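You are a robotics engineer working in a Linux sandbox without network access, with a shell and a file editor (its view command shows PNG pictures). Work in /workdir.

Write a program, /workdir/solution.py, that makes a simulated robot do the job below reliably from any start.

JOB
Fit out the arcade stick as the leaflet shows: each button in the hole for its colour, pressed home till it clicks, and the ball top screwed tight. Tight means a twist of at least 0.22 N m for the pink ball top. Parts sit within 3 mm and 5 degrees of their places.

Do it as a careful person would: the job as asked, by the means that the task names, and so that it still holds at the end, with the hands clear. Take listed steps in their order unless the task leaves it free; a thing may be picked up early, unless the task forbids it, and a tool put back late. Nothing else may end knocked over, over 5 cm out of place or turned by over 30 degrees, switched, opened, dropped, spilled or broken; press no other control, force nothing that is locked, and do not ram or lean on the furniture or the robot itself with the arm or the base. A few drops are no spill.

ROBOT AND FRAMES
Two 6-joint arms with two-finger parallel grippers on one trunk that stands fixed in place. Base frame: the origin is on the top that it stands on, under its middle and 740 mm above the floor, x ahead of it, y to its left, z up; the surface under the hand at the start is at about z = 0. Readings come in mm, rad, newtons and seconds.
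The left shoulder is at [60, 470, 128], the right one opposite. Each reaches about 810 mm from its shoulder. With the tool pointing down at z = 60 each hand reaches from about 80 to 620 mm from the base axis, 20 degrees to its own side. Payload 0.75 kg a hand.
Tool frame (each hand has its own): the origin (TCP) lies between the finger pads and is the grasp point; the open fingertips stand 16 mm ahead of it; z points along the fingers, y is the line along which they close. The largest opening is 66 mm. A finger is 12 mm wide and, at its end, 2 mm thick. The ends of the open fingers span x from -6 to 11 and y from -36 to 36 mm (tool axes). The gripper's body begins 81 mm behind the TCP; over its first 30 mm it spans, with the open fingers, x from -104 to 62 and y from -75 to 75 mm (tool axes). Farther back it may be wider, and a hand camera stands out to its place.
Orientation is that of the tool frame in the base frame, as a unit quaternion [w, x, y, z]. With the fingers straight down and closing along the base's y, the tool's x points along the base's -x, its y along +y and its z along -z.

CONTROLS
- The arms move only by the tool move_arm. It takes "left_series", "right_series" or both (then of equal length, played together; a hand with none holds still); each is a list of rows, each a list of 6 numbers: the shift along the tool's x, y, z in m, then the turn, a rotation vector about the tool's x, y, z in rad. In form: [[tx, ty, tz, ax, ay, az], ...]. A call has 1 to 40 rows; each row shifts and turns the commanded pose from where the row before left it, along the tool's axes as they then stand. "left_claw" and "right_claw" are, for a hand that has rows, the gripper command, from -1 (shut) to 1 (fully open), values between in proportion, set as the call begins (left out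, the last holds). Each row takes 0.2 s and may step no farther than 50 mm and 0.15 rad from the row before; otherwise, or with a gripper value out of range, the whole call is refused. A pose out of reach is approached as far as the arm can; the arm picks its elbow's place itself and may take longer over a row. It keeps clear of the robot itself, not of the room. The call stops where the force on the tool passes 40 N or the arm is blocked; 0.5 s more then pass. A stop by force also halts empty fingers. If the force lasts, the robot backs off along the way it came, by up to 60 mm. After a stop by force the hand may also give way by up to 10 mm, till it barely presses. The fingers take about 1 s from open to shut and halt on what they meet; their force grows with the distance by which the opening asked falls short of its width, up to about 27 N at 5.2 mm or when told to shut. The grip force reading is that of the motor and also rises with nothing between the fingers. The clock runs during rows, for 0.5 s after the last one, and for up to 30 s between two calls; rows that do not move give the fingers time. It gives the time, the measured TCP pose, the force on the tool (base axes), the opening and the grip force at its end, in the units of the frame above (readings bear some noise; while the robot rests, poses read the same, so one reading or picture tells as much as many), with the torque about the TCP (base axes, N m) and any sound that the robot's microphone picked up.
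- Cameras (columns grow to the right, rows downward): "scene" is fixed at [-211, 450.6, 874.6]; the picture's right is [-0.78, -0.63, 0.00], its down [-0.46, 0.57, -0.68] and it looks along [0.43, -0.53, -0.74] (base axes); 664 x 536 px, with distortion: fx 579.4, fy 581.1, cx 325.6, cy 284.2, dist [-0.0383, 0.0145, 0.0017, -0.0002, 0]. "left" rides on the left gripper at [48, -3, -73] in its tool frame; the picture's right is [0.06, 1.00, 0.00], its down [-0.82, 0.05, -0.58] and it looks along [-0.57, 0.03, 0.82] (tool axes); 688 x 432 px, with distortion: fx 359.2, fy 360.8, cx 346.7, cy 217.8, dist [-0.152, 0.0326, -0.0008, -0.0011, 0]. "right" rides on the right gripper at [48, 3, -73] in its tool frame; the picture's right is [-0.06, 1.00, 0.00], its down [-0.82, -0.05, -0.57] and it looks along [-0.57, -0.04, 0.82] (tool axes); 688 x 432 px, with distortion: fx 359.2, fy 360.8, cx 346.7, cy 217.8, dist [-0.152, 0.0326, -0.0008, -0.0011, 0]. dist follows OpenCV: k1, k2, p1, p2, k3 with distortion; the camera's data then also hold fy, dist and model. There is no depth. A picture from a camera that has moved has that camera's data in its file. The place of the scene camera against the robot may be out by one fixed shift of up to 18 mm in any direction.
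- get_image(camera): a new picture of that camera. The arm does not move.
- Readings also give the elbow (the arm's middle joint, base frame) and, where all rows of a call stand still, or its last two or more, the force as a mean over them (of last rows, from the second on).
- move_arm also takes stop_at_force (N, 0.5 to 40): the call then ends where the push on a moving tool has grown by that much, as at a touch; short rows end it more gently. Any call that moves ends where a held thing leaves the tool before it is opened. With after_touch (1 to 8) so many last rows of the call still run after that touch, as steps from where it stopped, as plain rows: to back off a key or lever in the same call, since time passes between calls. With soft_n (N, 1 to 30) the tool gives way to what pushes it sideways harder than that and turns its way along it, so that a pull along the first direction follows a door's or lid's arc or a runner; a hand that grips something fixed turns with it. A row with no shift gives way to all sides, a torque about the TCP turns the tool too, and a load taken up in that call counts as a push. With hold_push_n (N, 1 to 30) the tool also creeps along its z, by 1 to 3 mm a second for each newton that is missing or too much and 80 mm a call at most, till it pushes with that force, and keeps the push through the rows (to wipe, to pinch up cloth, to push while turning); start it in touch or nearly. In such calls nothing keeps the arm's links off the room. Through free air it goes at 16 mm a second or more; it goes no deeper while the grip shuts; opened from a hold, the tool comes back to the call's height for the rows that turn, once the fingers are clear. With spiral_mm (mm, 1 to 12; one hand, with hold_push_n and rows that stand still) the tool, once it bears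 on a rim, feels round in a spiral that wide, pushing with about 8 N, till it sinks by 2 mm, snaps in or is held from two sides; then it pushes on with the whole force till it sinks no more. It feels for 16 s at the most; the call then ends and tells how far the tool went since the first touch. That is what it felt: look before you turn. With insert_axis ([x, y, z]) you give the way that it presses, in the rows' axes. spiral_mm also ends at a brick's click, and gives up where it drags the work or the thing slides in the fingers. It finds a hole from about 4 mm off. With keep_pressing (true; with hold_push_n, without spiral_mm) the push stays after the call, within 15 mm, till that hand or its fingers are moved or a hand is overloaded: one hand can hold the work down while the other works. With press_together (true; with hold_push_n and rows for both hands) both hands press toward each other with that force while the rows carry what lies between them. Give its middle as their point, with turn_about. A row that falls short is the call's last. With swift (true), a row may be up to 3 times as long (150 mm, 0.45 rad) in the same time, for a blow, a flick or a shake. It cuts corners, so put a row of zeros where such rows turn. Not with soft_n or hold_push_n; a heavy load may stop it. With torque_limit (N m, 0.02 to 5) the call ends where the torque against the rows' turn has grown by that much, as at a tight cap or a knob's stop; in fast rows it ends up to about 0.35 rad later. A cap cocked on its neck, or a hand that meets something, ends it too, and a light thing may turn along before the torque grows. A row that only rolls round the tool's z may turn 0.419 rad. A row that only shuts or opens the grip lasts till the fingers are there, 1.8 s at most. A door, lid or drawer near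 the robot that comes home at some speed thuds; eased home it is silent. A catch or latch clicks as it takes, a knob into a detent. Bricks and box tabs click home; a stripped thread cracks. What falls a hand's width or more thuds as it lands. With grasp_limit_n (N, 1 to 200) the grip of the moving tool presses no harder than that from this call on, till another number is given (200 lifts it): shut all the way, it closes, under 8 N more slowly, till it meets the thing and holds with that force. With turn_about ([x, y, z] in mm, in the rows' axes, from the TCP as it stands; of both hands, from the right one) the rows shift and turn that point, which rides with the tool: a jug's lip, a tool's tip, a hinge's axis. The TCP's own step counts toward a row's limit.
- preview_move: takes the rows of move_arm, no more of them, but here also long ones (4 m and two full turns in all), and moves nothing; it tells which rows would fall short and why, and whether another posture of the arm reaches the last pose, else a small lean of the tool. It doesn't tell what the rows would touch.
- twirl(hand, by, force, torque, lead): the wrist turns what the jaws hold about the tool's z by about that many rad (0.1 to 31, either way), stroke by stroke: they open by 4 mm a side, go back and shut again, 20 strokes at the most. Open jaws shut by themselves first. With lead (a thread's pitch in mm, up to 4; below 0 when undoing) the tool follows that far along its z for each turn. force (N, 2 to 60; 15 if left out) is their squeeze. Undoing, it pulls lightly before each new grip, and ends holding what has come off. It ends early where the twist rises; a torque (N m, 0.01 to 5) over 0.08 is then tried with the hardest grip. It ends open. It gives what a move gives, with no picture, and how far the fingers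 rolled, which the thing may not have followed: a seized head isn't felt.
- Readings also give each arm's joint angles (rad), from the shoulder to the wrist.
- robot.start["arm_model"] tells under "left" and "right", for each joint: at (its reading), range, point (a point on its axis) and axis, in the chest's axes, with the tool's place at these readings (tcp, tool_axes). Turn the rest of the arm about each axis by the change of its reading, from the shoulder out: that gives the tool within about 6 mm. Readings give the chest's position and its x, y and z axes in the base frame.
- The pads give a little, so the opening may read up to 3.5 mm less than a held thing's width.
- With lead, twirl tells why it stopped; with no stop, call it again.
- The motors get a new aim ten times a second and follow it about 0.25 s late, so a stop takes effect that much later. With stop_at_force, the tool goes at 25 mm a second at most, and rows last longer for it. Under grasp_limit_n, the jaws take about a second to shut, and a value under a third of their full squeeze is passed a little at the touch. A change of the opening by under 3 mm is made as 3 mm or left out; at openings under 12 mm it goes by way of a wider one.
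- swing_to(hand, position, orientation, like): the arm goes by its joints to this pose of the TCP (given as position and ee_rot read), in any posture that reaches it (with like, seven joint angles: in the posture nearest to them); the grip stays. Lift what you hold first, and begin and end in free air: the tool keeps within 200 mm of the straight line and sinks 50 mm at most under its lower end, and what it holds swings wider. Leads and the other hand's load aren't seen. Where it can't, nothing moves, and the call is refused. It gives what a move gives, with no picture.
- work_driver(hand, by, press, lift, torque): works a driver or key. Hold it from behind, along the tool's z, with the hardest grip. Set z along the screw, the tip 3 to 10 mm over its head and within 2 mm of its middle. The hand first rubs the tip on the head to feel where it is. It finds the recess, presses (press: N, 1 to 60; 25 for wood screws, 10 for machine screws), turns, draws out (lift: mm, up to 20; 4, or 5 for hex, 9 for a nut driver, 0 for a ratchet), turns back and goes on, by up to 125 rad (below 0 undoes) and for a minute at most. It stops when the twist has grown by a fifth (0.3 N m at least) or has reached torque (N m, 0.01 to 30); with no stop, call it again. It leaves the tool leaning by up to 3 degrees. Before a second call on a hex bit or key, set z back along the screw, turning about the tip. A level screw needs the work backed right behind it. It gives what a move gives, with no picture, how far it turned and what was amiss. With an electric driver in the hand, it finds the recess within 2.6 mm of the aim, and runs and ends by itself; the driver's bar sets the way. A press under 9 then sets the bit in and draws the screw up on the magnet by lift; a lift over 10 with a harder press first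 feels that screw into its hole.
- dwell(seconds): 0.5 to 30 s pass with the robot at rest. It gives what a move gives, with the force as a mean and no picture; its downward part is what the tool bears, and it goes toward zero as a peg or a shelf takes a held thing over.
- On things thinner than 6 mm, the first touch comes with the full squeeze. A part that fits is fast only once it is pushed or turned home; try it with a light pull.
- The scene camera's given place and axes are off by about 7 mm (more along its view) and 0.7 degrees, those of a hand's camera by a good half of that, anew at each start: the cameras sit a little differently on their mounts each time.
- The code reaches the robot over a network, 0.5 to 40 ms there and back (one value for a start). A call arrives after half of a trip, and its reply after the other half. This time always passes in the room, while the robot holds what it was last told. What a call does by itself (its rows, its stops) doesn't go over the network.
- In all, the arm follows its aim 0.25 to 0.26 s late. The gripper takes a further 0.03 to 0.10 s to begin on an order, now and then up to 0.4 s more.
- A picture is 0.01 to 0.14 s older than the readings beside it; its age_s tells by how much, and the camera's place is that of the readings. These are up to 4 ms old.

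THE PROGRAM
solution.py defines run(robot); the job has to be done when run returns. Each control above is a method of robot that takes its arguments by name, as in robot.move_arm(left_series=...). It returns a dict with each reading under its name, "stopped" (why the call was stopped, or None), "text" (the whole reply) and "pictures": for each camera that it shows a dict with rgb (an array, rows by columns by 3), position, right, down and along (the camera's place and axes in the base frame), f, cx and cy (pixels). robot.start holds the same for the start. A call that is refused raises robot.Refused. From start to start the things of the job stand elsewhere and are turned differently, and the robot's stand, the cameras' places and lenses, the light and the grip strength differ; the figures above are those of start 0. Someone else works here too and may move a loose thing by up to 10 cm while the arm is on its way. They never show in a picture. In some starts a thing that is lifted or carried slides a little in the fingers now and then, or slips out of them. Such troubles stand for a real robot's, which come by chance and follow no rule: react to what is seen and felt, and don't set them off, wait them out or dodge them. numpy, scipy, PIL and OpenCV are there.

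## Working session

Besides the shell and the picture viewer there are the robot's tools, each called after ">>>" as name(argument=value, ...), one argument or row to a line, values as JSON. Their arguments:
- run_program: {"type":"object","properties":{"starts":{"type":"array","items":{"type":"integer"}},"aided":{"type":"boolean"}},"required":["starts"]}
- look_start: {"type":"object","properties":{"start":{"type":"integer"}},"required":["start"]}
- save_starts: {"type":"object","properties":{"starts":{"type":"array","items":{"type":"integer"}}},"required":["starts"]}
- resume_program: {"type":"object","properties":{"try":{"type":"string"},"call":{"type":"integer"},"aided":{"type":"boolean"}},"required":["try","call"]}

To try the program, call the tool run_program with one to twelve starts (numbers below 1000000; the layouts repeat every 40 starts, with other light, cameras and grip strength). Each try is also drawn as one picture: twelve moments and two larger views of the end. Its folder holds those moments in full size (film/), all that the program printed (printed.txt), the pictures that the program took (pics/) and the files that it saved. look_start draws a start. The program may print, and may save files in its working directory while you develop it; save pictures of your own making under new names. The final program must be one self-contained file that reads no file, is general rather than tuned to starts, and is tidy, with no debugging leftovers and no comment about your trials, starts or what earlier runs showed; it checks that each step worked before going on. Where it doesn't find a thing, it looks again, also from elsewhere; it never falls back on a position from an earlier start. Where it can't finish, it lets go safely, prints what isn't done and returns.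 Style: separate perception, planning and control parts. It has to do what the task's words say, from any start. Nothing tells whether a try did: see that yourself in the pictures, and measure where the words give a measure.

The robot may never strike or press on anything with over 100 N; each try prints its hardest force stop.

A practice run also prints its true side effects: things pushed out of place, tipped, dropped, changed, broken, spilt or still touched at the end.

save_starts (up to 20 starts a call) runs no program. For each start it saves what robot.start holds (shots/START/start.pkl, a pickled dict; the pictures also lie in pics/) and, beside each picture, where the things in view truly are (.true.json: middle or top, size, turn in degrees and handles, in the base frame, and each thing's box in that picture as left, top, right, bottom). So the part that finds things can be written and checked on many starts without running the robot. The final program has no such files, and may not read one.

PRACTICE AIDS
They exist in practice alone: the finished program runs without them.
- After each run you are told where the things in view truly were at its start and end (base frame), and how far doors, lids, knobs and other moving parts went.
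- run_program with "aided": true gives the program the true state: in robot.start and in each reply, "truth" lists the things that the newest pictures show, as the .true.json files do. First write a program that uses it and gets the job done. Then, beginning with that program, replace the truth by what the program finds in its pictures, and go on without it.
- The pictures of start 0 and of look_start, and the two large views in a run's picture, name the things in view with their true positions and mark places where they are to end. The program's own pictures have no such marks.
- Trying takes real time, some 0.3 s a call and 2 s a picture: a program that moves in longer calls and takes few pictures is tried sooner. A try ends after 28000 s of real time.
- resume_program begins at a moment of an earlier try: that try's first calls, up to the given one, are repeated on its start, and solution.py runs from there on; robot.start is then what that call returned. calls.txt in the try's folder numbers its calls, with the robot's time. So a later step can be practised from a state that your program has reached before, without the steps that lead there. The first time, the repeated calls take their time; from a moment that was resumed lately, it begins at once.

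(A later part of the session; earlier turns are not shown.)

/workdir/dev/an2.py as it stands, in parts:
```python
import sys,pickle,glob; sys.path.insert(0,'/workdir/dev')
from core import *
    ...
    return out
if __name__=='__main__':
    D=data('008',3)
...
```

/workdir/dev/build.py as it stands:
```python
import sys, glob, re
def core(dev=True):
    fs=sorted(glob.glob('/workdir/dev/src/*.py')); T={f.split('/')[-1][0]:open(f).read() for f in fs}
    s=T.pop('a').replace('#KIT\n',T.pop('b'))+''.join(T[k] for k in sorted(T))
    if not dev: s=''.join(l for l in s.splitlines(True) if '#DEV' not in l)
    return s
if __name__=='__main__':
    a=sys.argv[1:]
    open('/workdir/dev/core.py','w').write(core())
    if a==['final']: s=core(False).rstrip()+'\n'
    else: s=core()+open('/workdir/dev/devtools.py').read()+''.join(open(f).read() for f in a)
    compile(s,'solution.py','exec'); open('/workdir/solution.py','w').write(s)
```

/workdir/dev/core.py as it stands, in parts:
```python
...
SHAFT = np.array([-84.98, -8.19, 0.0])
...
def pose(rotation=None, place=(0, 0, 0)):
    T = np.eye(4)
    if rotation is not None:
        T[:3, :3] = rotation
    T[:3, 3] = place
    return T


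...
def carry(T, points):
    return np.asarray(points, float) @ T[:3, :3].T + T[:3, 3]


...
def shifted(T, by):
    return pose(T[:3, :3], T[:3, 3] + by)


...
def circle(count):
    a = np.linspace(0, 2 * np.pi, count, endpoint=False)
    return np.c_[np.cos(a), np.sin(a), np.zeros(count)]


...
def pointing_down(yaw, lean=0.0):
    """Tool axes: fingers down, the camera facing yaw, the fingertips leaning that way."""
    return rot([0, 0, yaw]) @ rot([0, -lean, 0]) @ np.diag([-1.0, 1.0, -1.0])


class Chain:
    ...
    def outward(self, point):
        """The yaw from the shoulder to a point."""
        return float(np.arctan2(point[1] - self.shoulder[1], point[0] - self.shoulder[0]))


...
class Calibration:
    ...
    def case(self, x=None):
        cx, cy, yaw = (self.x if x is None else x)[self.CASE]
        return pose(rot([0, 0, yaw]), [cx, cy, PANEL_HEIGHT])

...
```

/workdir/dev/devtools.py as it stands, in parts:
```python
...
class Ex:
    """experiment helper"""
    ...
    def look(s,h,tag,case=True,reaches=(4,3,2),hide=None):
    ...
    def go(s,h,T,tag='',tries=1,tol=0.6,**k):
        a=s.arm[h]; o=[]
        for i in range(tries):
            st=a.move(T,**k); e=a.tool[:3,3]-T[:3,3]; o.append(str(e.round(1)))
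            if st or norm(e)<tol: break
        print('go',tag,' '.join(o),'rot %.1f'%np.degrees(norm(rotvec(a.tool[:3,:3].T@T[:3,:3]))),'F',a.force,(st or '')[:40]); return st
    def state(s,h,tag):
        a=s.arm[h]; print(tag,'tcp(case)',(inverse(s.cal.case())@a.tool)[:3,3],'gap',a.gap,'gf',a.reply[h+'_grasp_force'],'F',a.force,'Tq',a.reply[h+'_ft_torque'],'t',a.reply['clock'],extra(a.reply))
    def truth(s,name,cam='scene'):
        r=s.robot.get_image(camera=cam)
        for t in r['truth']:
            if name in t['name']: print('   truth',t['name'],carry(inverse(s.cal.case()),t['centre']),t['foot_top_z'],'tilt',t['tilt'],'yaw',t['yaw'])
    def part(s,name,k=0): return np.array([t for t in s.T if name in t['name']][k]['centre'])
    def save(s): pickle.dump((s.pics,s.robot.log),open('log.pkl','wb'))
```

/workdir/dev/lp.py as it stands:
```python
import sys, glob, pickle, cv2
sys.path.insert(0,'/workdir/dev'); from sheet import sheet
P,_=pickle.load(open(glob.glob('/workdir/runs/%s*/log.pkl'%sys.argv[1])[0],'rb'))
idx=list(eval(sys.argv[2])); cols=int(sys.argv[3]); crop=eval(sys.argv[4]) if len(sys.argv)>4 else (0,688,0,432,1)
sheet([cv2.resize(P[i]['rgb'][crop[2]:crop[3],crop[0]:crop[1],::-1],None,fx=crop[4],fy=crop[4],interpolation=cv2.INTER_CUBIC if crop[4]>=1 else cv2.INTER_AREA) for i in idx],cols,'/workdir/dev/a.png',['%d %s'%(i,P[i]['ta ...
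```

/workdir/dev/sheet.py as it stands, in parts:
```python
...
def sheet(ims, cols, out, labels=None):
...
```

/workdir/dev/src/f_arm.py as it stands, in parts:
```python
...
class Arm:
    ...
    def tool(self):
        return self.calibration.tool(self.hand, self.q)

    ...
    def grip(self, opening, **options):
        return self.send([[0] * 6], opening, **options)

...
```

>>> run_program(
  starts=[3,5],
  aided=true,
)

```text
start 3: the program ran to its end; ended at 129 s after 98 calls; force stops 0; side effects: none; picture: runs/012_start3/film.png
truly, at the start (base frame, mm): arcade stick case middle [281.0, -64.0, 44.0], turned -96.0 degrees; shaft sleeve middle [323.0, 162.0, 17.0], turned -94.0 degrees; dust washer middle [328.0, 237.0, 17.0], turned -94.0 degrees; red arcade button middle [300.0, -355.0, 18.0], turned -90.0 degrees; yellow arcade button middle [225.0, -280.0, 18.0], turned -90.0 degrees; green arcade button middle [375.0, -355.0, 18.0], turned -90.0 degrees; blue arcade button middle [225.0, -430.0, 18.0], turned -90.0 degrees; yellow arcade button middle [300.0, -430.0, 18.0], turned -90.0 degrees; blue arcade button middle [375.0, -280.0, 18.0], turned -90.0 degrees; red arcade button middle [225.0, -355.0, 18.0], turned -90.0 degrees; green arcade button middle [300.0, -280.0, 18.0], turned -90.0 degrees; small white button middle [228.0, 243.0, 18.0], turned -94.0 degrees; small orange button middle [223.0, 168.0, 18.0], turned -94.0 degrees; small white button middle [233.0, 318.0, 18.0], turned -94.0 degrees; pink ball top middle [333.0, 312.0, 20.0], turned -94.0 degrees; purple t-shirt middle [592.0, 438.0, 44.0], its own corners (two of the hem, then the upper outer ends) [[498.0, 430.0, 3.0], [602.0, 456.0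, 2.0], [511.0, 309.0, 12.0], [523.0, 497.0, 1.0]], the middle of its top edge [702.0, 406.0, 5.0], 12% lying open
truly, at the end (base frame, mm): arcade stick case middle [281.0, -64.0, 44.0], turned -96.0 degrees; shaft sleeve middle [323.0, 162.0, 17.0], turned -94.0 degrees; dust washer middle [328.0, 237.0, 17.0], turned -94.0 degrees; red arcade button middle [300.0, -355.0, 18.0], turned -90.0 degrees; yellow arcade button middle [225.0, -280.0, 18.0], turned -90.0 degrees; green arcade button middle [375.0, -355.0, 18.0], turned -90.0 degrees; blue arcade button middle [225.0, -430.0, 18.0], turned -90.0 degrees; yellow arcade button middle [300.0, -430.0, 18.0], turned -90.0 degrees; blue arcade button middle [375.0, -280.0, 18.0], turned -90.0 degrees; red arcade button middle [225.0, -355.0, 18.0], turned -90.0 degrees; green arcade button middle [300.0, -280.0, 18.0], turned -90.0 degrees; small white button middle [228.0, 243.0, 18.0], turned -94.0 degrees; small orange button middle [223.0, 168.0, 18.0], turned -94.0 degrees; small white button middle [233.0, 318.0, 18.0], turned -94.0 degrees; white button tray middle [315.0, -360.0, 6.0], turned -90.0 degrees; teal lever tray middle [288.0, 239.0, 11.0], turned -94.0 degrees
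right [250, -380, 140] [2.1 1.8 2.4 1.3 1.4 0.6 1.  1.1 1.3 1.1 0.6 0.7] [-2.01  4.28  1.19 -2.26  0.14 -3.21] [0.77 1.16 1.15 0.66 0.65 0.81]
right [300, -150, 140] [4.  2.7 0.7 0.1 2.9 1.3 1.7 0.9 1.7 1.4 1.4 1.5] [ 0.34 -5.78 -1.05  2.73  2.1  -0.97] [0.74 1.15 1.14 0.69 0.72 0.93]
right [280, -40, 140] [1.9 1.5 6.  2.9 1.5 1.2 0.8 1.4 1.3 1.  1.7 1.7] [-2.07 -3.26  4.7   6.77 -2.19 -6.27] [0.67 0.89 1.13 0.58 0.69 0.9 ]
right [290, 20, 140] [2.7 1.3 1.1 1.4 0.4 0.8 0.8 0.8 1.1 1.2 1.2 0.4] [-1.75 -5.91  3.67  8.4  -3.4  -3.03] [0.67 0.86 1.1  0.58 0.64 0.91]
left [250, 380, 140] [1.9 2.1 2.4 1.  1.1 1.1 0.7 1.6 0.6 0.4 0.8 0.8] [-3.25  4.54  1.86  6.53  1.53 -5.99] [0.91 1.26 0.86 0.54 0.53 0.76]
left [300, 150, 140] [4.6 0.8 1.5 0.9 3.3 0.9 1.5 1.7 1.9 1.  1.  1.1] [-2.23 -3.63  2.1  14.29  0.59 -6.39] [0.9  1.09 0.92 0.4  0.56 0.94]
left [280, 40, 140] [3.4 3.  1.9 2.2 3.2 2.  1.7 1.3 2.4 0.7 1.6 1. ] [ -3.68 -12.55   7.96  15.53  -5.71  -4.23] [0.82 1.03 0.93 0.41 0.57 0.87]
left [290, -20, 140] [2.7 1.5 3.  2.  2.6 1.4 0.9 1.5 1.6 1.7 3.7 0.8] [-3.05 -9.22  4.62 16.97 -6.26 -1.49] [0.77 0.97 0.9  0.41 0.49 0.9 ]

start 5: the program ran to its end; ended at 132 s after 98 calls; force stops 0; side effects: none; picture: runs/012_start5/film.png
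truly, at the start (base frame, mm): arcade stick case middle [278.0, -72.0, 44.0], turned -89.0 degrees; shaft sleeve middle [351.0, 175.0, 17.0], turned -85.0 degrees; dust washer middle [344.0, 250.0, 17.0], turned -85.0 degrees; red arcade button middle [355.0, -408.0, 18.0], turned 76.0 degrees; yellow arcade button middle [225.0, -280.0, 18.0], turned -90.0 degrees; green arcade button middle [375.0, -355.0, 18.0], turned -90.0 degrees; blue arcade button middle [225.0, -430.0, 18.0], turned -90.0 degrees; yellow arcade button middle [300.0, -430.0, 18.0], turned -90.0 degrees; blue arcade button middle [375.0, -280.0, 18.0], turned -90.0 degrees; red arcade button middle [225.0, -355.0, 18.0], turned -90.0 degrees; green arcade button middle [300.0, -280.0, 18.0], turned -90.0 degrees; small white button middle [245.0, 241.0, 18.0], turned -85.0 degrees; small orange button middle [251.0, 167.0, 18.0], turned -85.0 degrees; small white button middle [239.0, 316.0, 18.0], turned -85.0 degrees; pink ball top middle [338.0, 324.0, 20.0], turned -85.0 degrees; white button tray middle [315.0, -360.0, 6.0], turned -90.0 degrees
truly, at the end (base frame, mm): arcade stick case middle [354.0, -69.0, 44.0], turned -101.0 degrees; shaft sleeve middle [351.0, 175.0, 17.0], turned -85.0 degrees; dust washer middle [344.0, 250.0, 17.0], turned -85.0 degrees; red arcade button middle [355.0, -408.0, 18.0], turned 76.0 degrees; yellow arcade button middle [225.0, -280.0, 18.0], turned -90.0 degrees; green arcade button middle [375.0, -355.0, 18.0], turned -90.0 degrees; blue arcade button middle [225.0, -430.0, 18.0], turned -90.0 degrees; yellow arcade button middle [300.0, -430.0, 18.0], turned -90.0 degrees; blue arcade button middle [375.0, -280.0, 18.0], turned -90.0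 degrees; red arcade button middle [225.0, -355.0, 18.0], turned -90.0 degrees; green arcade button middle [300.0, -280.0, 18.0], turned -90.0 degrees; small white button middle [245.0, 241.0, 18.0], turned -85.0 degrees; small orange button middle [251.0, 167.0, 18.0], turned -85.0 degrees; small white button middle [239.0, 316.0, 18.0], turned -85.0 degrees; pink ball top middle [338.0, 324.0, 20.0], turned -85.0 degrees; white button tray middle [315.0, -360.0, 6.0], turned -90.0 degrees
right [250, -380, 140] [2.3 0.7 1.5 1.1 0.7 1.  0.5 1.2 1.2 1.  0.7 0.5] [-1.38  3.12  0.56  0.86  0.24 -1.23] [0.77 1.11 1.08 0.87 0.56 0.5 ]
right [300, -150, 140] [2.3 2.1 0.5 2.3 0.6 1.1 1.2 0.7 1.2 1.1 1.  1. ] [-2.11 -3.78  2.75  4.75 -3.19 -6.64] [0.8  1.02 1.1  0.88 0.65 0.62]
right [280, -40, 140] [2.6 0.9 2.3 2.4 2.5 1.4 2.2 1.  0.7 1.4 2.2 3.2] [-2.87 -5.69  3.54  4.66 -3.38 -5.32] [0.83 0.97 1.07 0.88 0.56 0.84]
right [290, 20, 140] [3.3 2.5 1.2 2.3 1.4 1.9 2.4 0.8 0.4 0.5 1.4 0.4] [ -1.19 -11.78   8.99   8.54  -5.89   0.28] [0.82 0.96 1.15 0.77 0.61 0.82]
left [250, 380, 140] [2.5 1.9 1.5 1.1 1.3 0.8 1.  0.6 1.4 1.8 0.8 0.9] [-3.23  7.21 -2.91  6.87  4.68 -4.87] [0.62 1.34 1.16 0.74 0.84 0.57]
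left [300, 150, 140] [4.7 1.8 1.4 0.4 4.6 1.4 2.6 1.3 1.6 1.2 1.6 1.2] [ -5.38  -3.79   1.39  14.69  -0.83 -10.59] [0.59 1.08 1.12 0.53 0.71 0.63]
left [280, 40, 140] [5.  3.1 1.9 2.9 1.6 1.1 0.3 1.6 2.1 0.9 1.2 1.8] [-4.3  -9.25  7.55 15.15 -8.19 -9.17] [0.56 1.03 1.17 0.49 0.73 0.61]
left [290, -20, 140] [4.3 1.3 3.2 1.7 3.4 1.1 2.2 0.6 0.2 1.7 1.7 1.2] [ -3.67 -11.76   0.17  15.9   -0.02  -1.72] [0.56 0.98 1.09 0.5  0.63 0.64]
```

```bash
cd /workdir; cat > dev/an3.py <<'E'
import sys,pickle,glob; sys.path.insert(0,'/workdir/dev')
from core import *
np.set_printoptions(precision=2,suppress=True,linewidth=190)
def plot(series,out,cols=3,W=600,H=330):
    ims=[]
    for title,x,y,c in series:
        im=np.full((H,W,3),255,np.uint8); x=np.array(x);y=np.array(y)
        x0,x1=x.min(),x.max(); y0,y1=y.min(),y.max()
        f=lambda a,b:(int(30+(a-x0)/(x1-x0+1e-9)*(W-50)),int(H-20-(b-y0)/(y1-y0+1e-9)*(H-50)))
        if x0<0<x1: cv2.line(im,f(0,y0),f(0,y1),(200,200,200))
        if y0<0<y1: cv2.line(im,f(x0,0),f(x1,0),(200,200,200))
        pal=[(0,0,255),(255,0,0),(0,160,0),(0,0,0),(200,0,200),(0,160,220)]
        for a,b,k in zip(x,y,c): cv2.circle(im,f(a,b),2,pal[int(k)%6],-1)
        cv2.putText(im,'%s x[%.1f %.1f] y[%.1f %.1f]'%(title,x0,x1,y0,y1),(5,15),0,0.5,(0,0,0)); ims.append(im)
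    from sheet import sheet; sheet(ims,cols,out)
if __name__=='__main__':
    S=[];S2=[]
    tr,out,am=pickle.load(open('/workdir/runs/012_start3/log.pkl','rb'))
    tr=[t for t in tr if t[0]=='right'][:48]
    L=np.array([t[2][-1]-t[4] for t in tr])*1000; D=np.array([t[3] for t in tr]); M=np.array([t[4]-t[1] for t in tr])*1000
    for j in range(6):
        S.append(('lead j%d vs index'%j,np.arange(len(tr)),L[:,j],np.where(D[:,j]>0,0,np.where(D[:,j]<0,1,2))))
    for j in range(6):
        b=np.array([t[5][j,0] for t in tr])*1000
        S.append(('lead-bias j%d vs move'%j,np.clip(M[:,j],-40,40),L[:,j]-b,np.where(D[:,j]>0,0,np.where(D[:,j]<0,1,2))))
    plot(S,'/workdir/dev/a.png')
E
python3 dev/an3.py
```

```text
(no output)
```

View /workdir/dev/a.png

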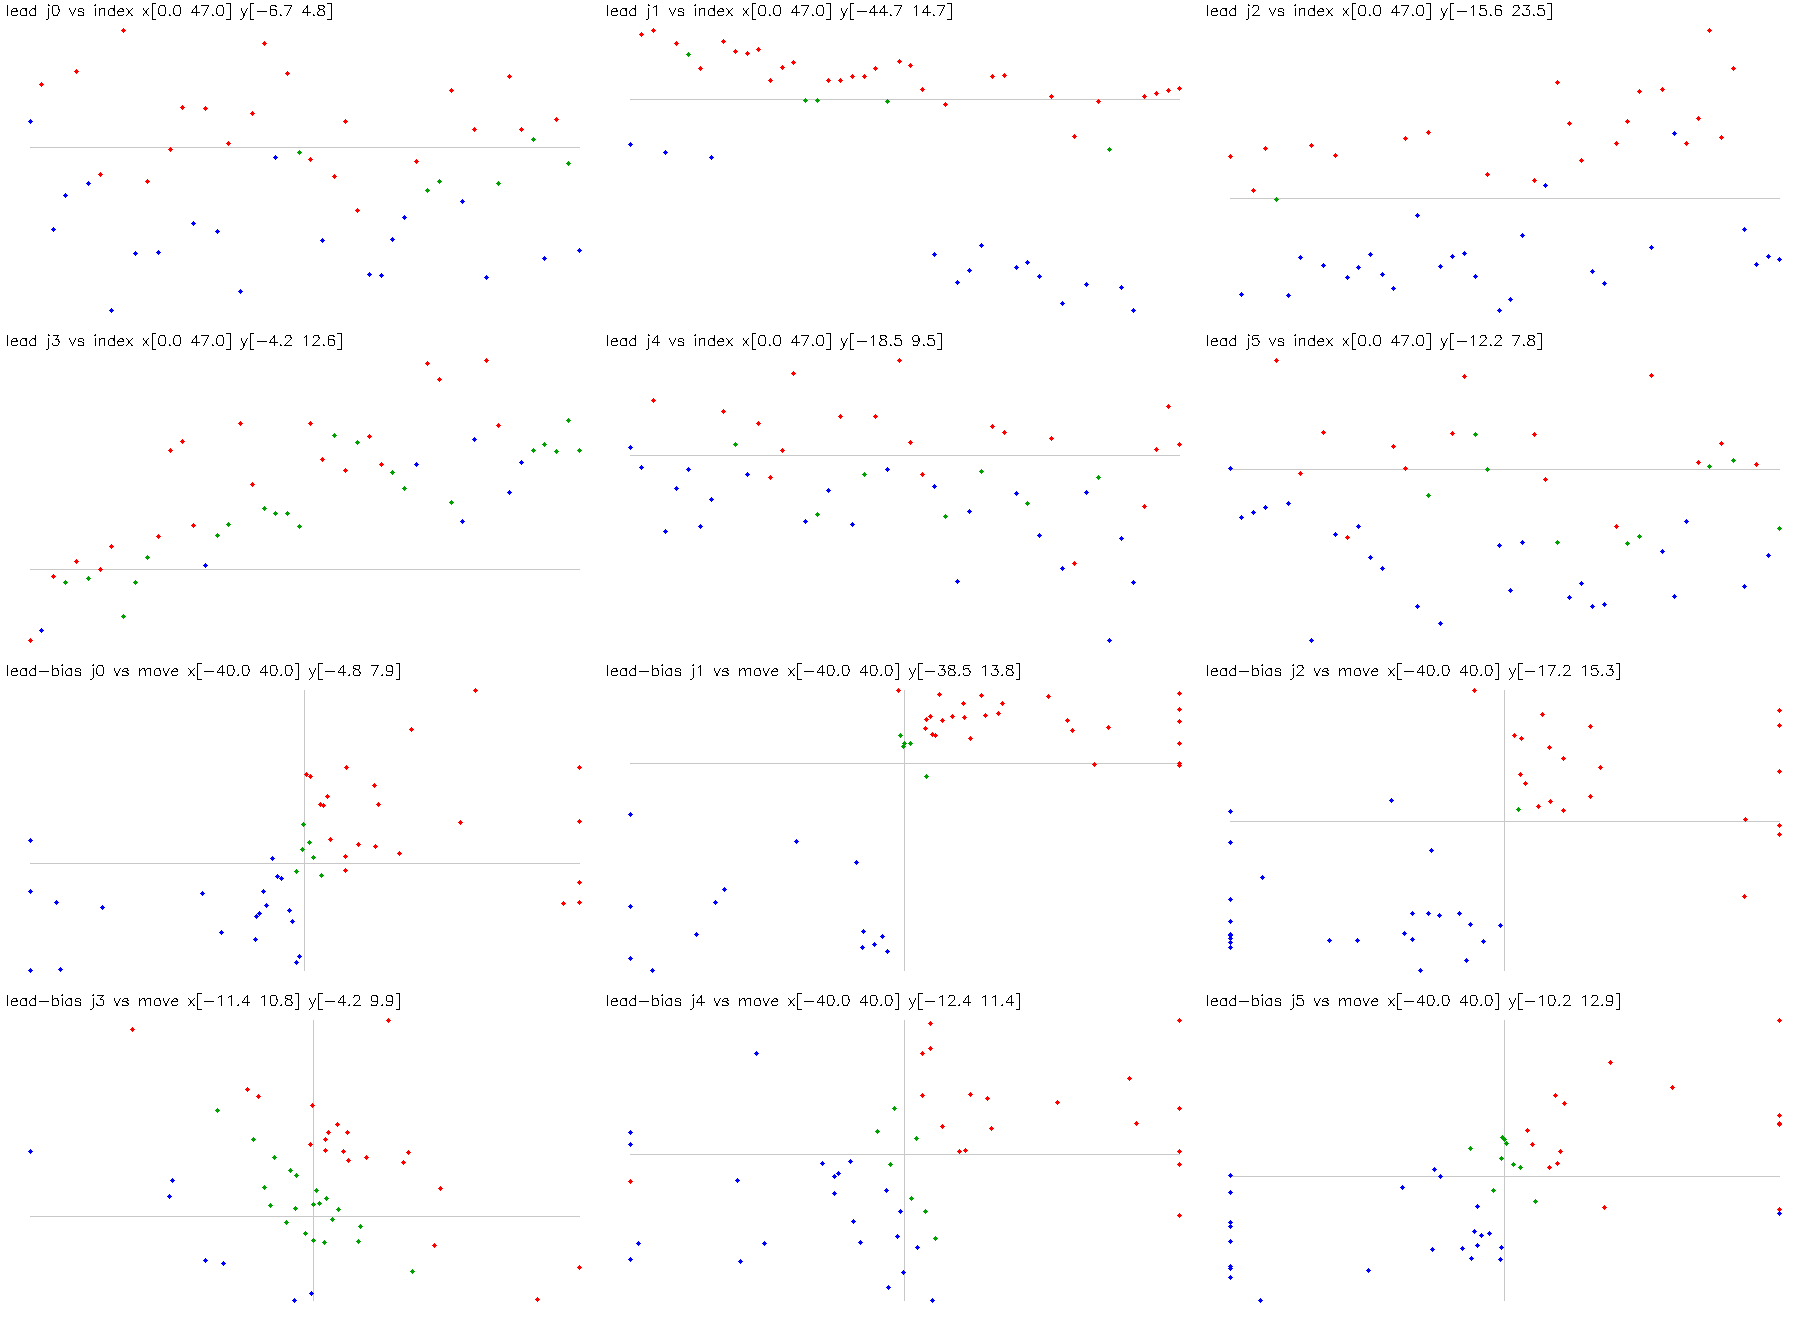

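```bash
cd /workdir; cat > dev/e3.py <<'E'
def run(robot):
    E=Ex(robot,('right','left')); cal=E.cal
    def up(h,z): a=E.arm[h]; E.go(h,shifted(a.tool,[0,0,z-a.tool[2,3]]))
    def side(h,p,tag,yaws=(0,)):
        a=E.arm[h]
        for lean,dy,d in ((0,0,45),(0.35,0.5,50),(0.7,0,52)):
            R=pointing_down(a.chain.outward(p)+dy,lean); E.go(h,pose(R,p-R@[0,0,d]+[0,0,40]),opening=66); E.go(h,pose(R,p-R@[0,0,d])); E.look(h,tag,tag=='shaft')
    try:
        h='right'; a=E.arm[h]; side(h,E.part('green',1),'big'); up(h,200)
        h='left'; a=E.arm[h]
        side(h,carry(cal.case(),SHAFT+[0,0,30]),'shaft'); up(h,170)
        for n in ('sleeve','washer','ball','orange'): side(h,E.part(n),n); up(h,130)
        S=carry(cal.case(),SHAFT)
        for n,tipz,x,spot,open_ in (('sleeve',14,3,[-50,45],30),('washer',13,3,[-100,55],55),('ball',12,0,[-45,-50],55),('small white',19,3,[-110,-55],45)):
            p=E.part(n); R=pointing_down(a.chain.outward(p)); at=lambda z: pose(R,np.r_[p[:2],z+16]-R@[x,0,0]); foot={'washer':16}.get(n,4)
            E.go(h,at(130),opening=open_); E.go(h,at(tipz+30),'hover',2); E.look(h,n+' hover',False); E.go(h,at(tipz),'down',2,1.0,step=12); E.look(h,n+' down',False)
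            a.grip(0); E.state(h,'gripped'); E.look(h,n+' gripped',False); E.go(h,at(130)); E.state(h,'lifted'); E.truth(n)
            R=pointing_down(a.chain.outward(S)); E.go(h,pose(R,S+[0,0,36+6+16+tipz-foot]-R@[x,0,0]),'shaft',2); E.look(h,n+' over shaft',False)
            p=carry(cal.case(),[*spot,0]); R=pointing_down(a.chain.outward(p)); rest=54+max(tipz-foot,0)
            E.go(h,at(115)); E.go(h,at(rest+8),'above',2); E.go(h,at(rest-1.5),'set',step=4,free=False); E.state(h,'set'); E.look(h,n+' set',False)
            a.grip(open_); E.go(h,at(rest+30),step=10); E.look(h,n+' on panel',False); E.truth(n)
            if n=='washer':
                E.go(h,at(rest-2),'touch',step=4,free=False); E.state(h,'touch'); a.grip(0); E.state(h,'pinch'); E.look(h,n+' pinch',False); E.go(h,at(rest+30),step=10); E.state(h,'lifted'); E.look(h,n+' lifted',False); E.truth(n)
                E.go(h,at(rest-1.5),step=4,free=False); a.grip(open_); E.go(h,at(rest+30),step=10); E.truth(n)
            up(h,160)
    finally: E.save()
E
python3 dev/build.py dev/e3.py
```

```text
(no output)
```

>>> run_program(
  starts=[0],
  aided=true,
)

```text
start 0: the program ran to its end; ended at 250 s after 180 calls; force stops 0; side effects: none; picture: runs/013_start0/film.png
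truly, at the start (base frame, mm): arcade stick case middle [290.0, -51.0, 44.0], turned -90.0 degrees; shaft sleeve middle [303.0, 179.0, 17.0], turned -100.0 degrees; dust washer middle [316.0, 253.0, 17.0], turned -100.0 degrees; red arcade button middle [300.0, -355.0, 18.0], turned -90.0 degrees; yellow arcade button middle [225.0, -280.0, 18.0], turned -90.0 degrees; green arcade button middle [375.0, -355.0, 18.0], turned -90.0 degrees; blue arcade button middle [225.0, -430.0, 18.0], turned -90.0 degrees; yellow arcade button middle [300.0, -430.0, 18.0], turned -90.0 degrees; blue arcade button middle [375.0, -280.0, 18.0], turned -90.0 degrees; red arcade button middle [225.0, -355.0, 18.0], turned -90.0 degrees; green arcade button middle [300.0, -280.0, 18.0], turned -90.0 degrees; small white button middle [218.0, 271.0, 18.0], turned -100.0 degrees; small orange button middle [204.0, 197.0, 18.0], turned -100.0 degrees; small white button middle [231.0, 345.0, 18.0], turned -100.0 degrees; pink ball top middle [329.0, 327.0, 20.0], turned -100.0 degrees; purple t-shirt middle [592.0, 438.0, 44.0], its own corners (two of the hem, then the upper outer ends) [[498.0, 430.0, 3.0], [602.0, 456.0, 2.0], [511.0, 309.0, 12.0], [523.0, 497.0, 1.0]], the middle of its top edge [702.0, 406.0, 5.0], 12% lying open
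truly, at the end (base frame, mm): arcade stick case middle [290.0, -51.0, 44.0], turned -90.0 degrees; shaft sleeve middle [335.0, 1.0, 67.0], turned -111.0 degrees; dust washer middle [347.0, 48.0, 55.0], turned -125.0 degrees; red arcade button middle [300.0, -355.0, 18.0], turned -90.0 degrees; yellow arcade button middle [225.0, -280.0, 18.0], turned -90.0 degrees; green arcade button middle [375.0, -355.0, 18.0], turned -90.0 degrees; blue arcade button middle [225.0, -430.0, 18.0], turned -90.0 degrees; yellow arcade button middle [300.0, -430.0, 18.0], turned -90.0 degrees; blue arcade button middle [375.0, -280.0, 18.0], turned -90.0 degrees; red arcade button middle [225.0, -355.0, 18.0], turned -90.0 degrees; green arcade button middle [300.0, -280.0, 18.0], turned -90.0 degrees; small white button middle [234.0, 62.0, 68.0], turned -116.0 degrees; small orange button middle [204.0, 198.0, 18.0], turned -100.0 degrees; small white button middle [230.0, 346.0, 18.0], turned -100.0 degrees; pink ball top middle [238.0, -4.0, 70.0], turned -142.0 degrees; white button tray middle [315.0, -360.0, 6.0], turned -90.0 degrees
 [0.9 0.6 1.3] rot 0.4 F [ 2.6 -3.7 12.4] 
go  [0.3 0.1 0.7] rot 0.4 F [-1.5  0.4 -3.8] 
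   truth dust washer [-98.66  58.07   2.  ] [54.0, 56.0] tilt 0 yaw -125.0
go  [-0.2 -0.   1.8] rot 0.5 F [-1.8  1.8 -4.6] 
go  [ 1.1 -0.3  2.4] rot 0.6 F [ 5.7 -3.8  1.1] 
go hover [-0.1 -0.7  0.1] [-0.1 -0.6 -0.2] rot 0.3 F [-0.1 -0.4  0.2] 
go down [-0.   0.9  1. ] [ 0.4 -0.3  0.3] rot 0.7 F [1.4 0.1 2.9] 
gripped tcp(case) [-377.25   43.07  -24.86] gap 33.1 gf 26.7 F [ 1.4 -0.9  6. ] Tq [0.1, 0.2, 0.0] t 206.3 
go  [-0.8 -2.3 -2.5] rot 0.6 F [-0.8 -0.1 -3.9] 
lifted tcp(case) [-375.54   42.09   90.54] gap 33.1 gf 26.9 F [-0.8 -0.1 -3.9] Tq [-0.08, -0.19, 0.0] t 208.6 
   truth pink ball top [-377.83   41.91   83.  ] [120.0, 153.0] tilt 0 yaw -101.0
go shaft [-0.8  0.7 -4.6] [-0.4 -0.4  1.6] rot 0.4 F [ 0.7 -0.8 -2.7] 
go  [-0.1  1.5 -2.7] rot 0.4 F [-3.  10.  -2.9] 
go above [ 0.8 -0.8  0.7] [-0.8 -0.2 -0.1] rot 0.2 F [ 3.6 -9.  -0.8] 
go set [-0.4 -0.5  1.1] rot 0.2 F [-0.1 -3.2  3.1] 
set tcp(case) [-44.55 -50.43  24.63] gap 33.1 gf 26.9 F [-0.1 -3.2  3.1] Tq [0.18, -0.01, 0.01] t 218.9 
go  [-1.  -0.7  2. ] rot 0.4 F [ 0.5 -0.8 -3.4] 
   truth pink ball top [-47.76 -51.45  17.  ] [54.0, 87.0] tilt 0 yaw -142.0
go  [-0.4 -0.2  3.2] rot 0.3 F [-0.7  1.5 -4.2] 
go  [-1.7 -0.5  0.7] rot 0.7 F [ 2.9 -3.6  1.8] 
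go hover [2.4 0.2 0.7] [1.1 1.  0.4] rot 0.3 F [ 1.5 -1.4  1.4] 
go down [ 0.9  0.2 -0.4] rot 0.2 F [ 0.2 -0.5  2.5] 
gripped tcp(case) [-320.98  -66.17  -18.61] gap 25.9 gf 27.2 F [ 0.1 -0.4  4.3] Tq [-0.02, 0.05, 0.0] t 232.9 
go  [-1.2 -0.4 -1.5] rot 0.4 F [ 0.1  1.2 -4.3] 
lifted tcp(case) [-320.22  -67.99   91.54] gap 25.9 gf 27.0 F [ 0.1  1.2 -4.3] Tq [-0.14, -0.06, 0.0] t 235.2 
   truth small white button [-325.95  -68.63   75.  ] [114.0, 142.0] tilt 0 yaw -101.0
   truth small white button [-397.83  -55.9   -35.  ] [4.0, 32.0] tilt 0 yaw -100.0
go shaft [ 0.6  2.4 -3.5] [-2.  -1.4  0.2] rot 0.5 F [ 1.8 -1.2 -2.5] 
go  [ 0.5 -3.2  1.8] rot 0.6 F [ 4.  -7.7  1.1] 
go above [ 0.3  0.6 -0.4] [ 0.4  0.9 -0.2] rot 0.2 F [-2.9  6.3 -1.8] 
go set [-0.2  1.2  0. ] rot 0.4 F [ 1.4 -0.2  7.6] 
set tcp(case) [-108.44  -54.04   30.55] gap 25.9 gf 26.5 F [ 1.4 -0.2  7.6] Tq [0.23, 0.23, -0.03] t 245.2 
go  [ 0.   0.7 -0. ] rot 0.2 F [ 0.   0.6 -4. ] 
   truth small white button [-113.8   -54.78   15.  ] [54.0, 82.0] tilt 0 yaw -116.0
   truth small white button [-397.83  -55.9   -35.  ] [4.0, 32.0] tilt 0 yaw -100.0
go  [-1.3  0.1  0.3] rot 0.4 F [-0.1  0.7 -3.6]
```

```bash
cd /workdir; grep -v '^go' runs/013_start0/printed.txt | cut -c1-200 | head -42;  python3 - <<'E'
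import pickle
P,_=pickle.load(open('runs/013_start0/log.pkl','rb'))
print([(i,p['tag']) for i,p in enumerate(P)])
E
python3 dev/lp.py 013 "range(6,24)" 6 "(265,415,60,220,2.1)"
```

```text
  look 0 cal True (309, 312) change [ 1.81 -5.7   1.94] [ 1.57  2.15 -0.35]
  look 1 cal True (344, 350) change [ 0.78  0.05 -0.33] [ 0.13  0.13 -0.02]
  look 2 cal True (296, 296) change [ 0.17 -0.2   0.72] [-0.03  0.01  0.01]
  look 3 cal True (482, 482) change [ 5.2   3.09 -2.3 ] [ 3.38  0.94 -3.99]
  look 4 cal True (329, 329) change [ 0.75 -0.34  0.25] [ 0.02 -0.08  0.13]
  look 5 cal True (376, 378) change [-0.65 -0.06  0.24] [-0.06  0.08  0.09]
  look 9 shaft True (368, 375) change [-0.3  -0.42  0.21] [ 0.01 -0.04  0.04]
  look 10 shaft True (303, 315) change [-0.52 -0.79 -0.46] [ 0.17 -0.12  0.03]
  look 11 shaft True (401, 411) change [ 1.16 -1.01  0.78] [0.17 0.19 0.03]
gripped tcp(case) [-227.36   17.29  -21.68] gap 12.0 gf 27.1 F [-1.   1.1 -1.1] Tq [-0.18, -0.1, 0.02] t 140.6 
lifted tcp(case) [-227.12   16.12   92.81] gap 12.0 gf 27.3 F [ 0.   0.2 -3.9] Tq [-0.16, -0.16, -0.02] t 142.8 
   truth shaft sleeve [-231.1    15.41   80.  ] [120.0, 145.0] tilt 1 yaw -102.0
set tcp(case) [-47.62  47.62  26.78] gap 12.0 gf 27.3 F [ 4.3 -8.5 13.4] Tq [0.28, 0.21, 0.02] t 152.9 
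   truth shaft sleeve [-51.78  45.6   14.  ] [54.0, 79.0] tilt 0 yaw -111.0
gripped tcp(case) [-302.87   30.47  -25.18] gap 35.5 gf 26.6 F [ 2.4 -0.7  4.5] Tq [0.01, 0.07, 0.0] t 167.9 
lifted tcp(case) [-301.86   29.76   91.49] gap 35.5 gf 26.6 F [-1.   0.7 -4.1] Tq [-0.17, -0.12, 0.02] t 170.2 
   truth dust washer [-304.95   30.17   81.  ] [133.0, 135.0] tilt 0 yaw -101.0
set tcp(case) [-97.56  57.22  17.36] gap 35.5 gf 26.6 F [ 1.6 -2.9  3.2] Tq [0.16, 0.12, 0.05] t 180.3 
   truth dust washer [-99.68  56.08   2.  ] [54.0, 56.0] tilt 0 yaw -119.0
touch tcp(case) [-97.75  57.01  16.78] gap 54.2 gf 0.2 F [-0.3 -1.2 12.2] Tq [0.36, -0.04, 0.09] t 185.9 
pinch tcp(case) [-98.45  58.21  16.86] gap 34.2 gf 26.3 F [ 1.3 -1.9 11.6] Tq [0.43, -0.02, 0.05] t 187.1 
lifted tcp(case) [-98.09  58.04  47.1 ] gap 34.2 gf 26.9 F [-0.9  1.1 -3.6] Tq [-0.14, -0.14, 0.0] t 188.9 
   truth dust washer [-98.66  58.07  33.  ] [85.0, 87.0] tilt 0 yaw -126.0
   truth dust washer [-98.66  58.07   2.  ] [54.0, 56.0] tilt 0 yaw -125.0
gripped tcp(case) [-377.25   43.07  -24.86] gap 33.1 gf 26.7 F [ 1.4 -0.9  6. ] Tq [0.1, 0.2, 0.0] t 206.3 
lifted tcp(case) [-375.54   42.09   90.54] gap 33.1 gf 26.9 F [-0.8 -0.1 -3.9] Tq [-0.08, -0.19, 0.0] t 208.6 
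   truth pink ball top [-377.83   41.91   83.  ] [120.0, 153.0] tilt 0 yaw -101.0
set tcp(case) [-44.55 -50.43  24.63] gap 33.1 gf 26.9 F [-0.1 -3.2  3.1] Tq [0.18, -0.01, 0.01] t 218.9 
   truth pink ball top [-47.76 -51.45  17.  ] [54.0, 87.0] tilt 0 yaw -142.0
gripped tcp(case) [-320.98  -66.17  -18.61] gap 25.9 gf 27.2 F [ 0.1 -0.4  4.3] Tq [-0.02, 0.05, 0.0] t 232.9 
lifted tcp(case) [-320.22  -67.99   91.54] gap 25.9 gf 27.0 F [ 0.1  1.2 -4.3] Tq [-0.14, -0.06, 0.0] t 235.2 
   truth small white button [-325.95  -68.63   75.  ] [114.0, 142.0] tilt 0 yaw -101.0
   truth small white button [-397.83  -55.9   -35.  ] [4.0, 32.0] tilt 0 yaw -100.0
set tcp(case) [-108.44  -54.04   30.55] gap 25.9 gf 26.5 F [ 1.4 -0.2  7.6] Tq [0.23, 0.23, -0.03] t 245.2 
   truth small white button [-113.8   -54.78   15.  ] [54.0, 82.0] tilt 0 yaw -116.0
   truth small white button [-397.83  -55.9   -35.  ] [4.0, 32.0] tilt 0 yaw -100.0
[(0, 'cal'), (1, 'cal'), (2, 'cal'), (3, 'cal'), (4, 'cal'), (5, 'cal'), (6, 'big'), (7, 'big'), (8, 'big'), (9, 'shaft'), (10, 'shaft'), (11, 'shaft'), (12, 'sleeve'), (13, 'sleeve'), (14, 'sleeve'), (15, 'washer'), (16, 'washer'), (17, 'washer'), (18, 'ball'), (19, 'ball'), (20, 'ball'), (21, 'orange'), (22, 'orange'), (23, 'orange'), (24, 'sleeve hover'), (25, 'sleeve down'), (26, 'sleeve gripped'), (27, 'sleeve over shaft'), (28, 'sleeve set'), (29, 'sleeve on panel'), (30, 'washer hover'), (31, 'washer down'), (32, 'washer gripped'), (33, 'washer over shaft'), (34, 'washer set'), (35, 'washer on panel'), (36, 'washer pinch'), (37, 'washer lifted'), (38, 'ball hover'), (39, 'ball down'), (40, 'ball gripped'), (41, 'ball over shaft'), (42, 'ball set'), (43, 'ball on panel'), (44, 'small white hover'), (45, 'small white down'), (46, 'small white gripped'),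 (47, 'small white over shaft'), (48, 'small white set'), (49, 'small white on panel')]
```

View /workdir/dev/a.png

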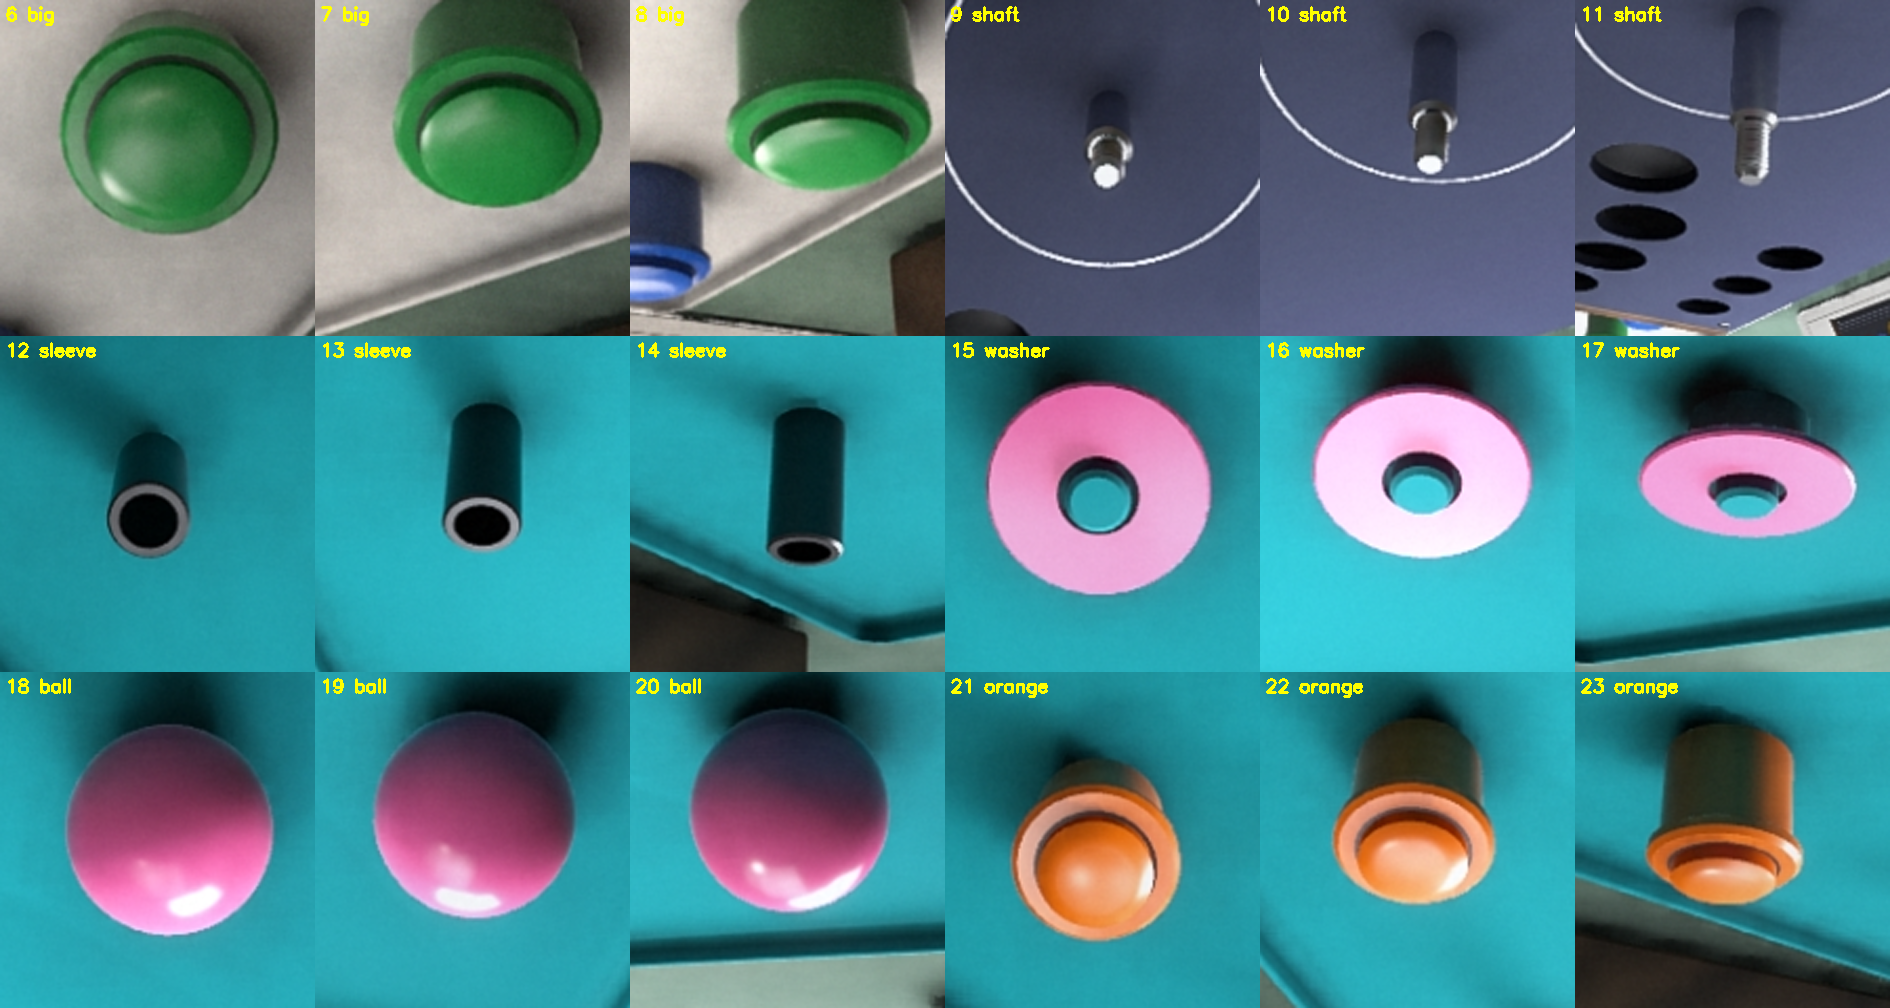

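```bash
cd /workdir; python3 dev/lp.py 013 "[26,27,28,29,32,33,34,35,37,40,41,42,43,47,49]" 5 "(240,440,30,250,1.9)"
```

```text
(no output)
```

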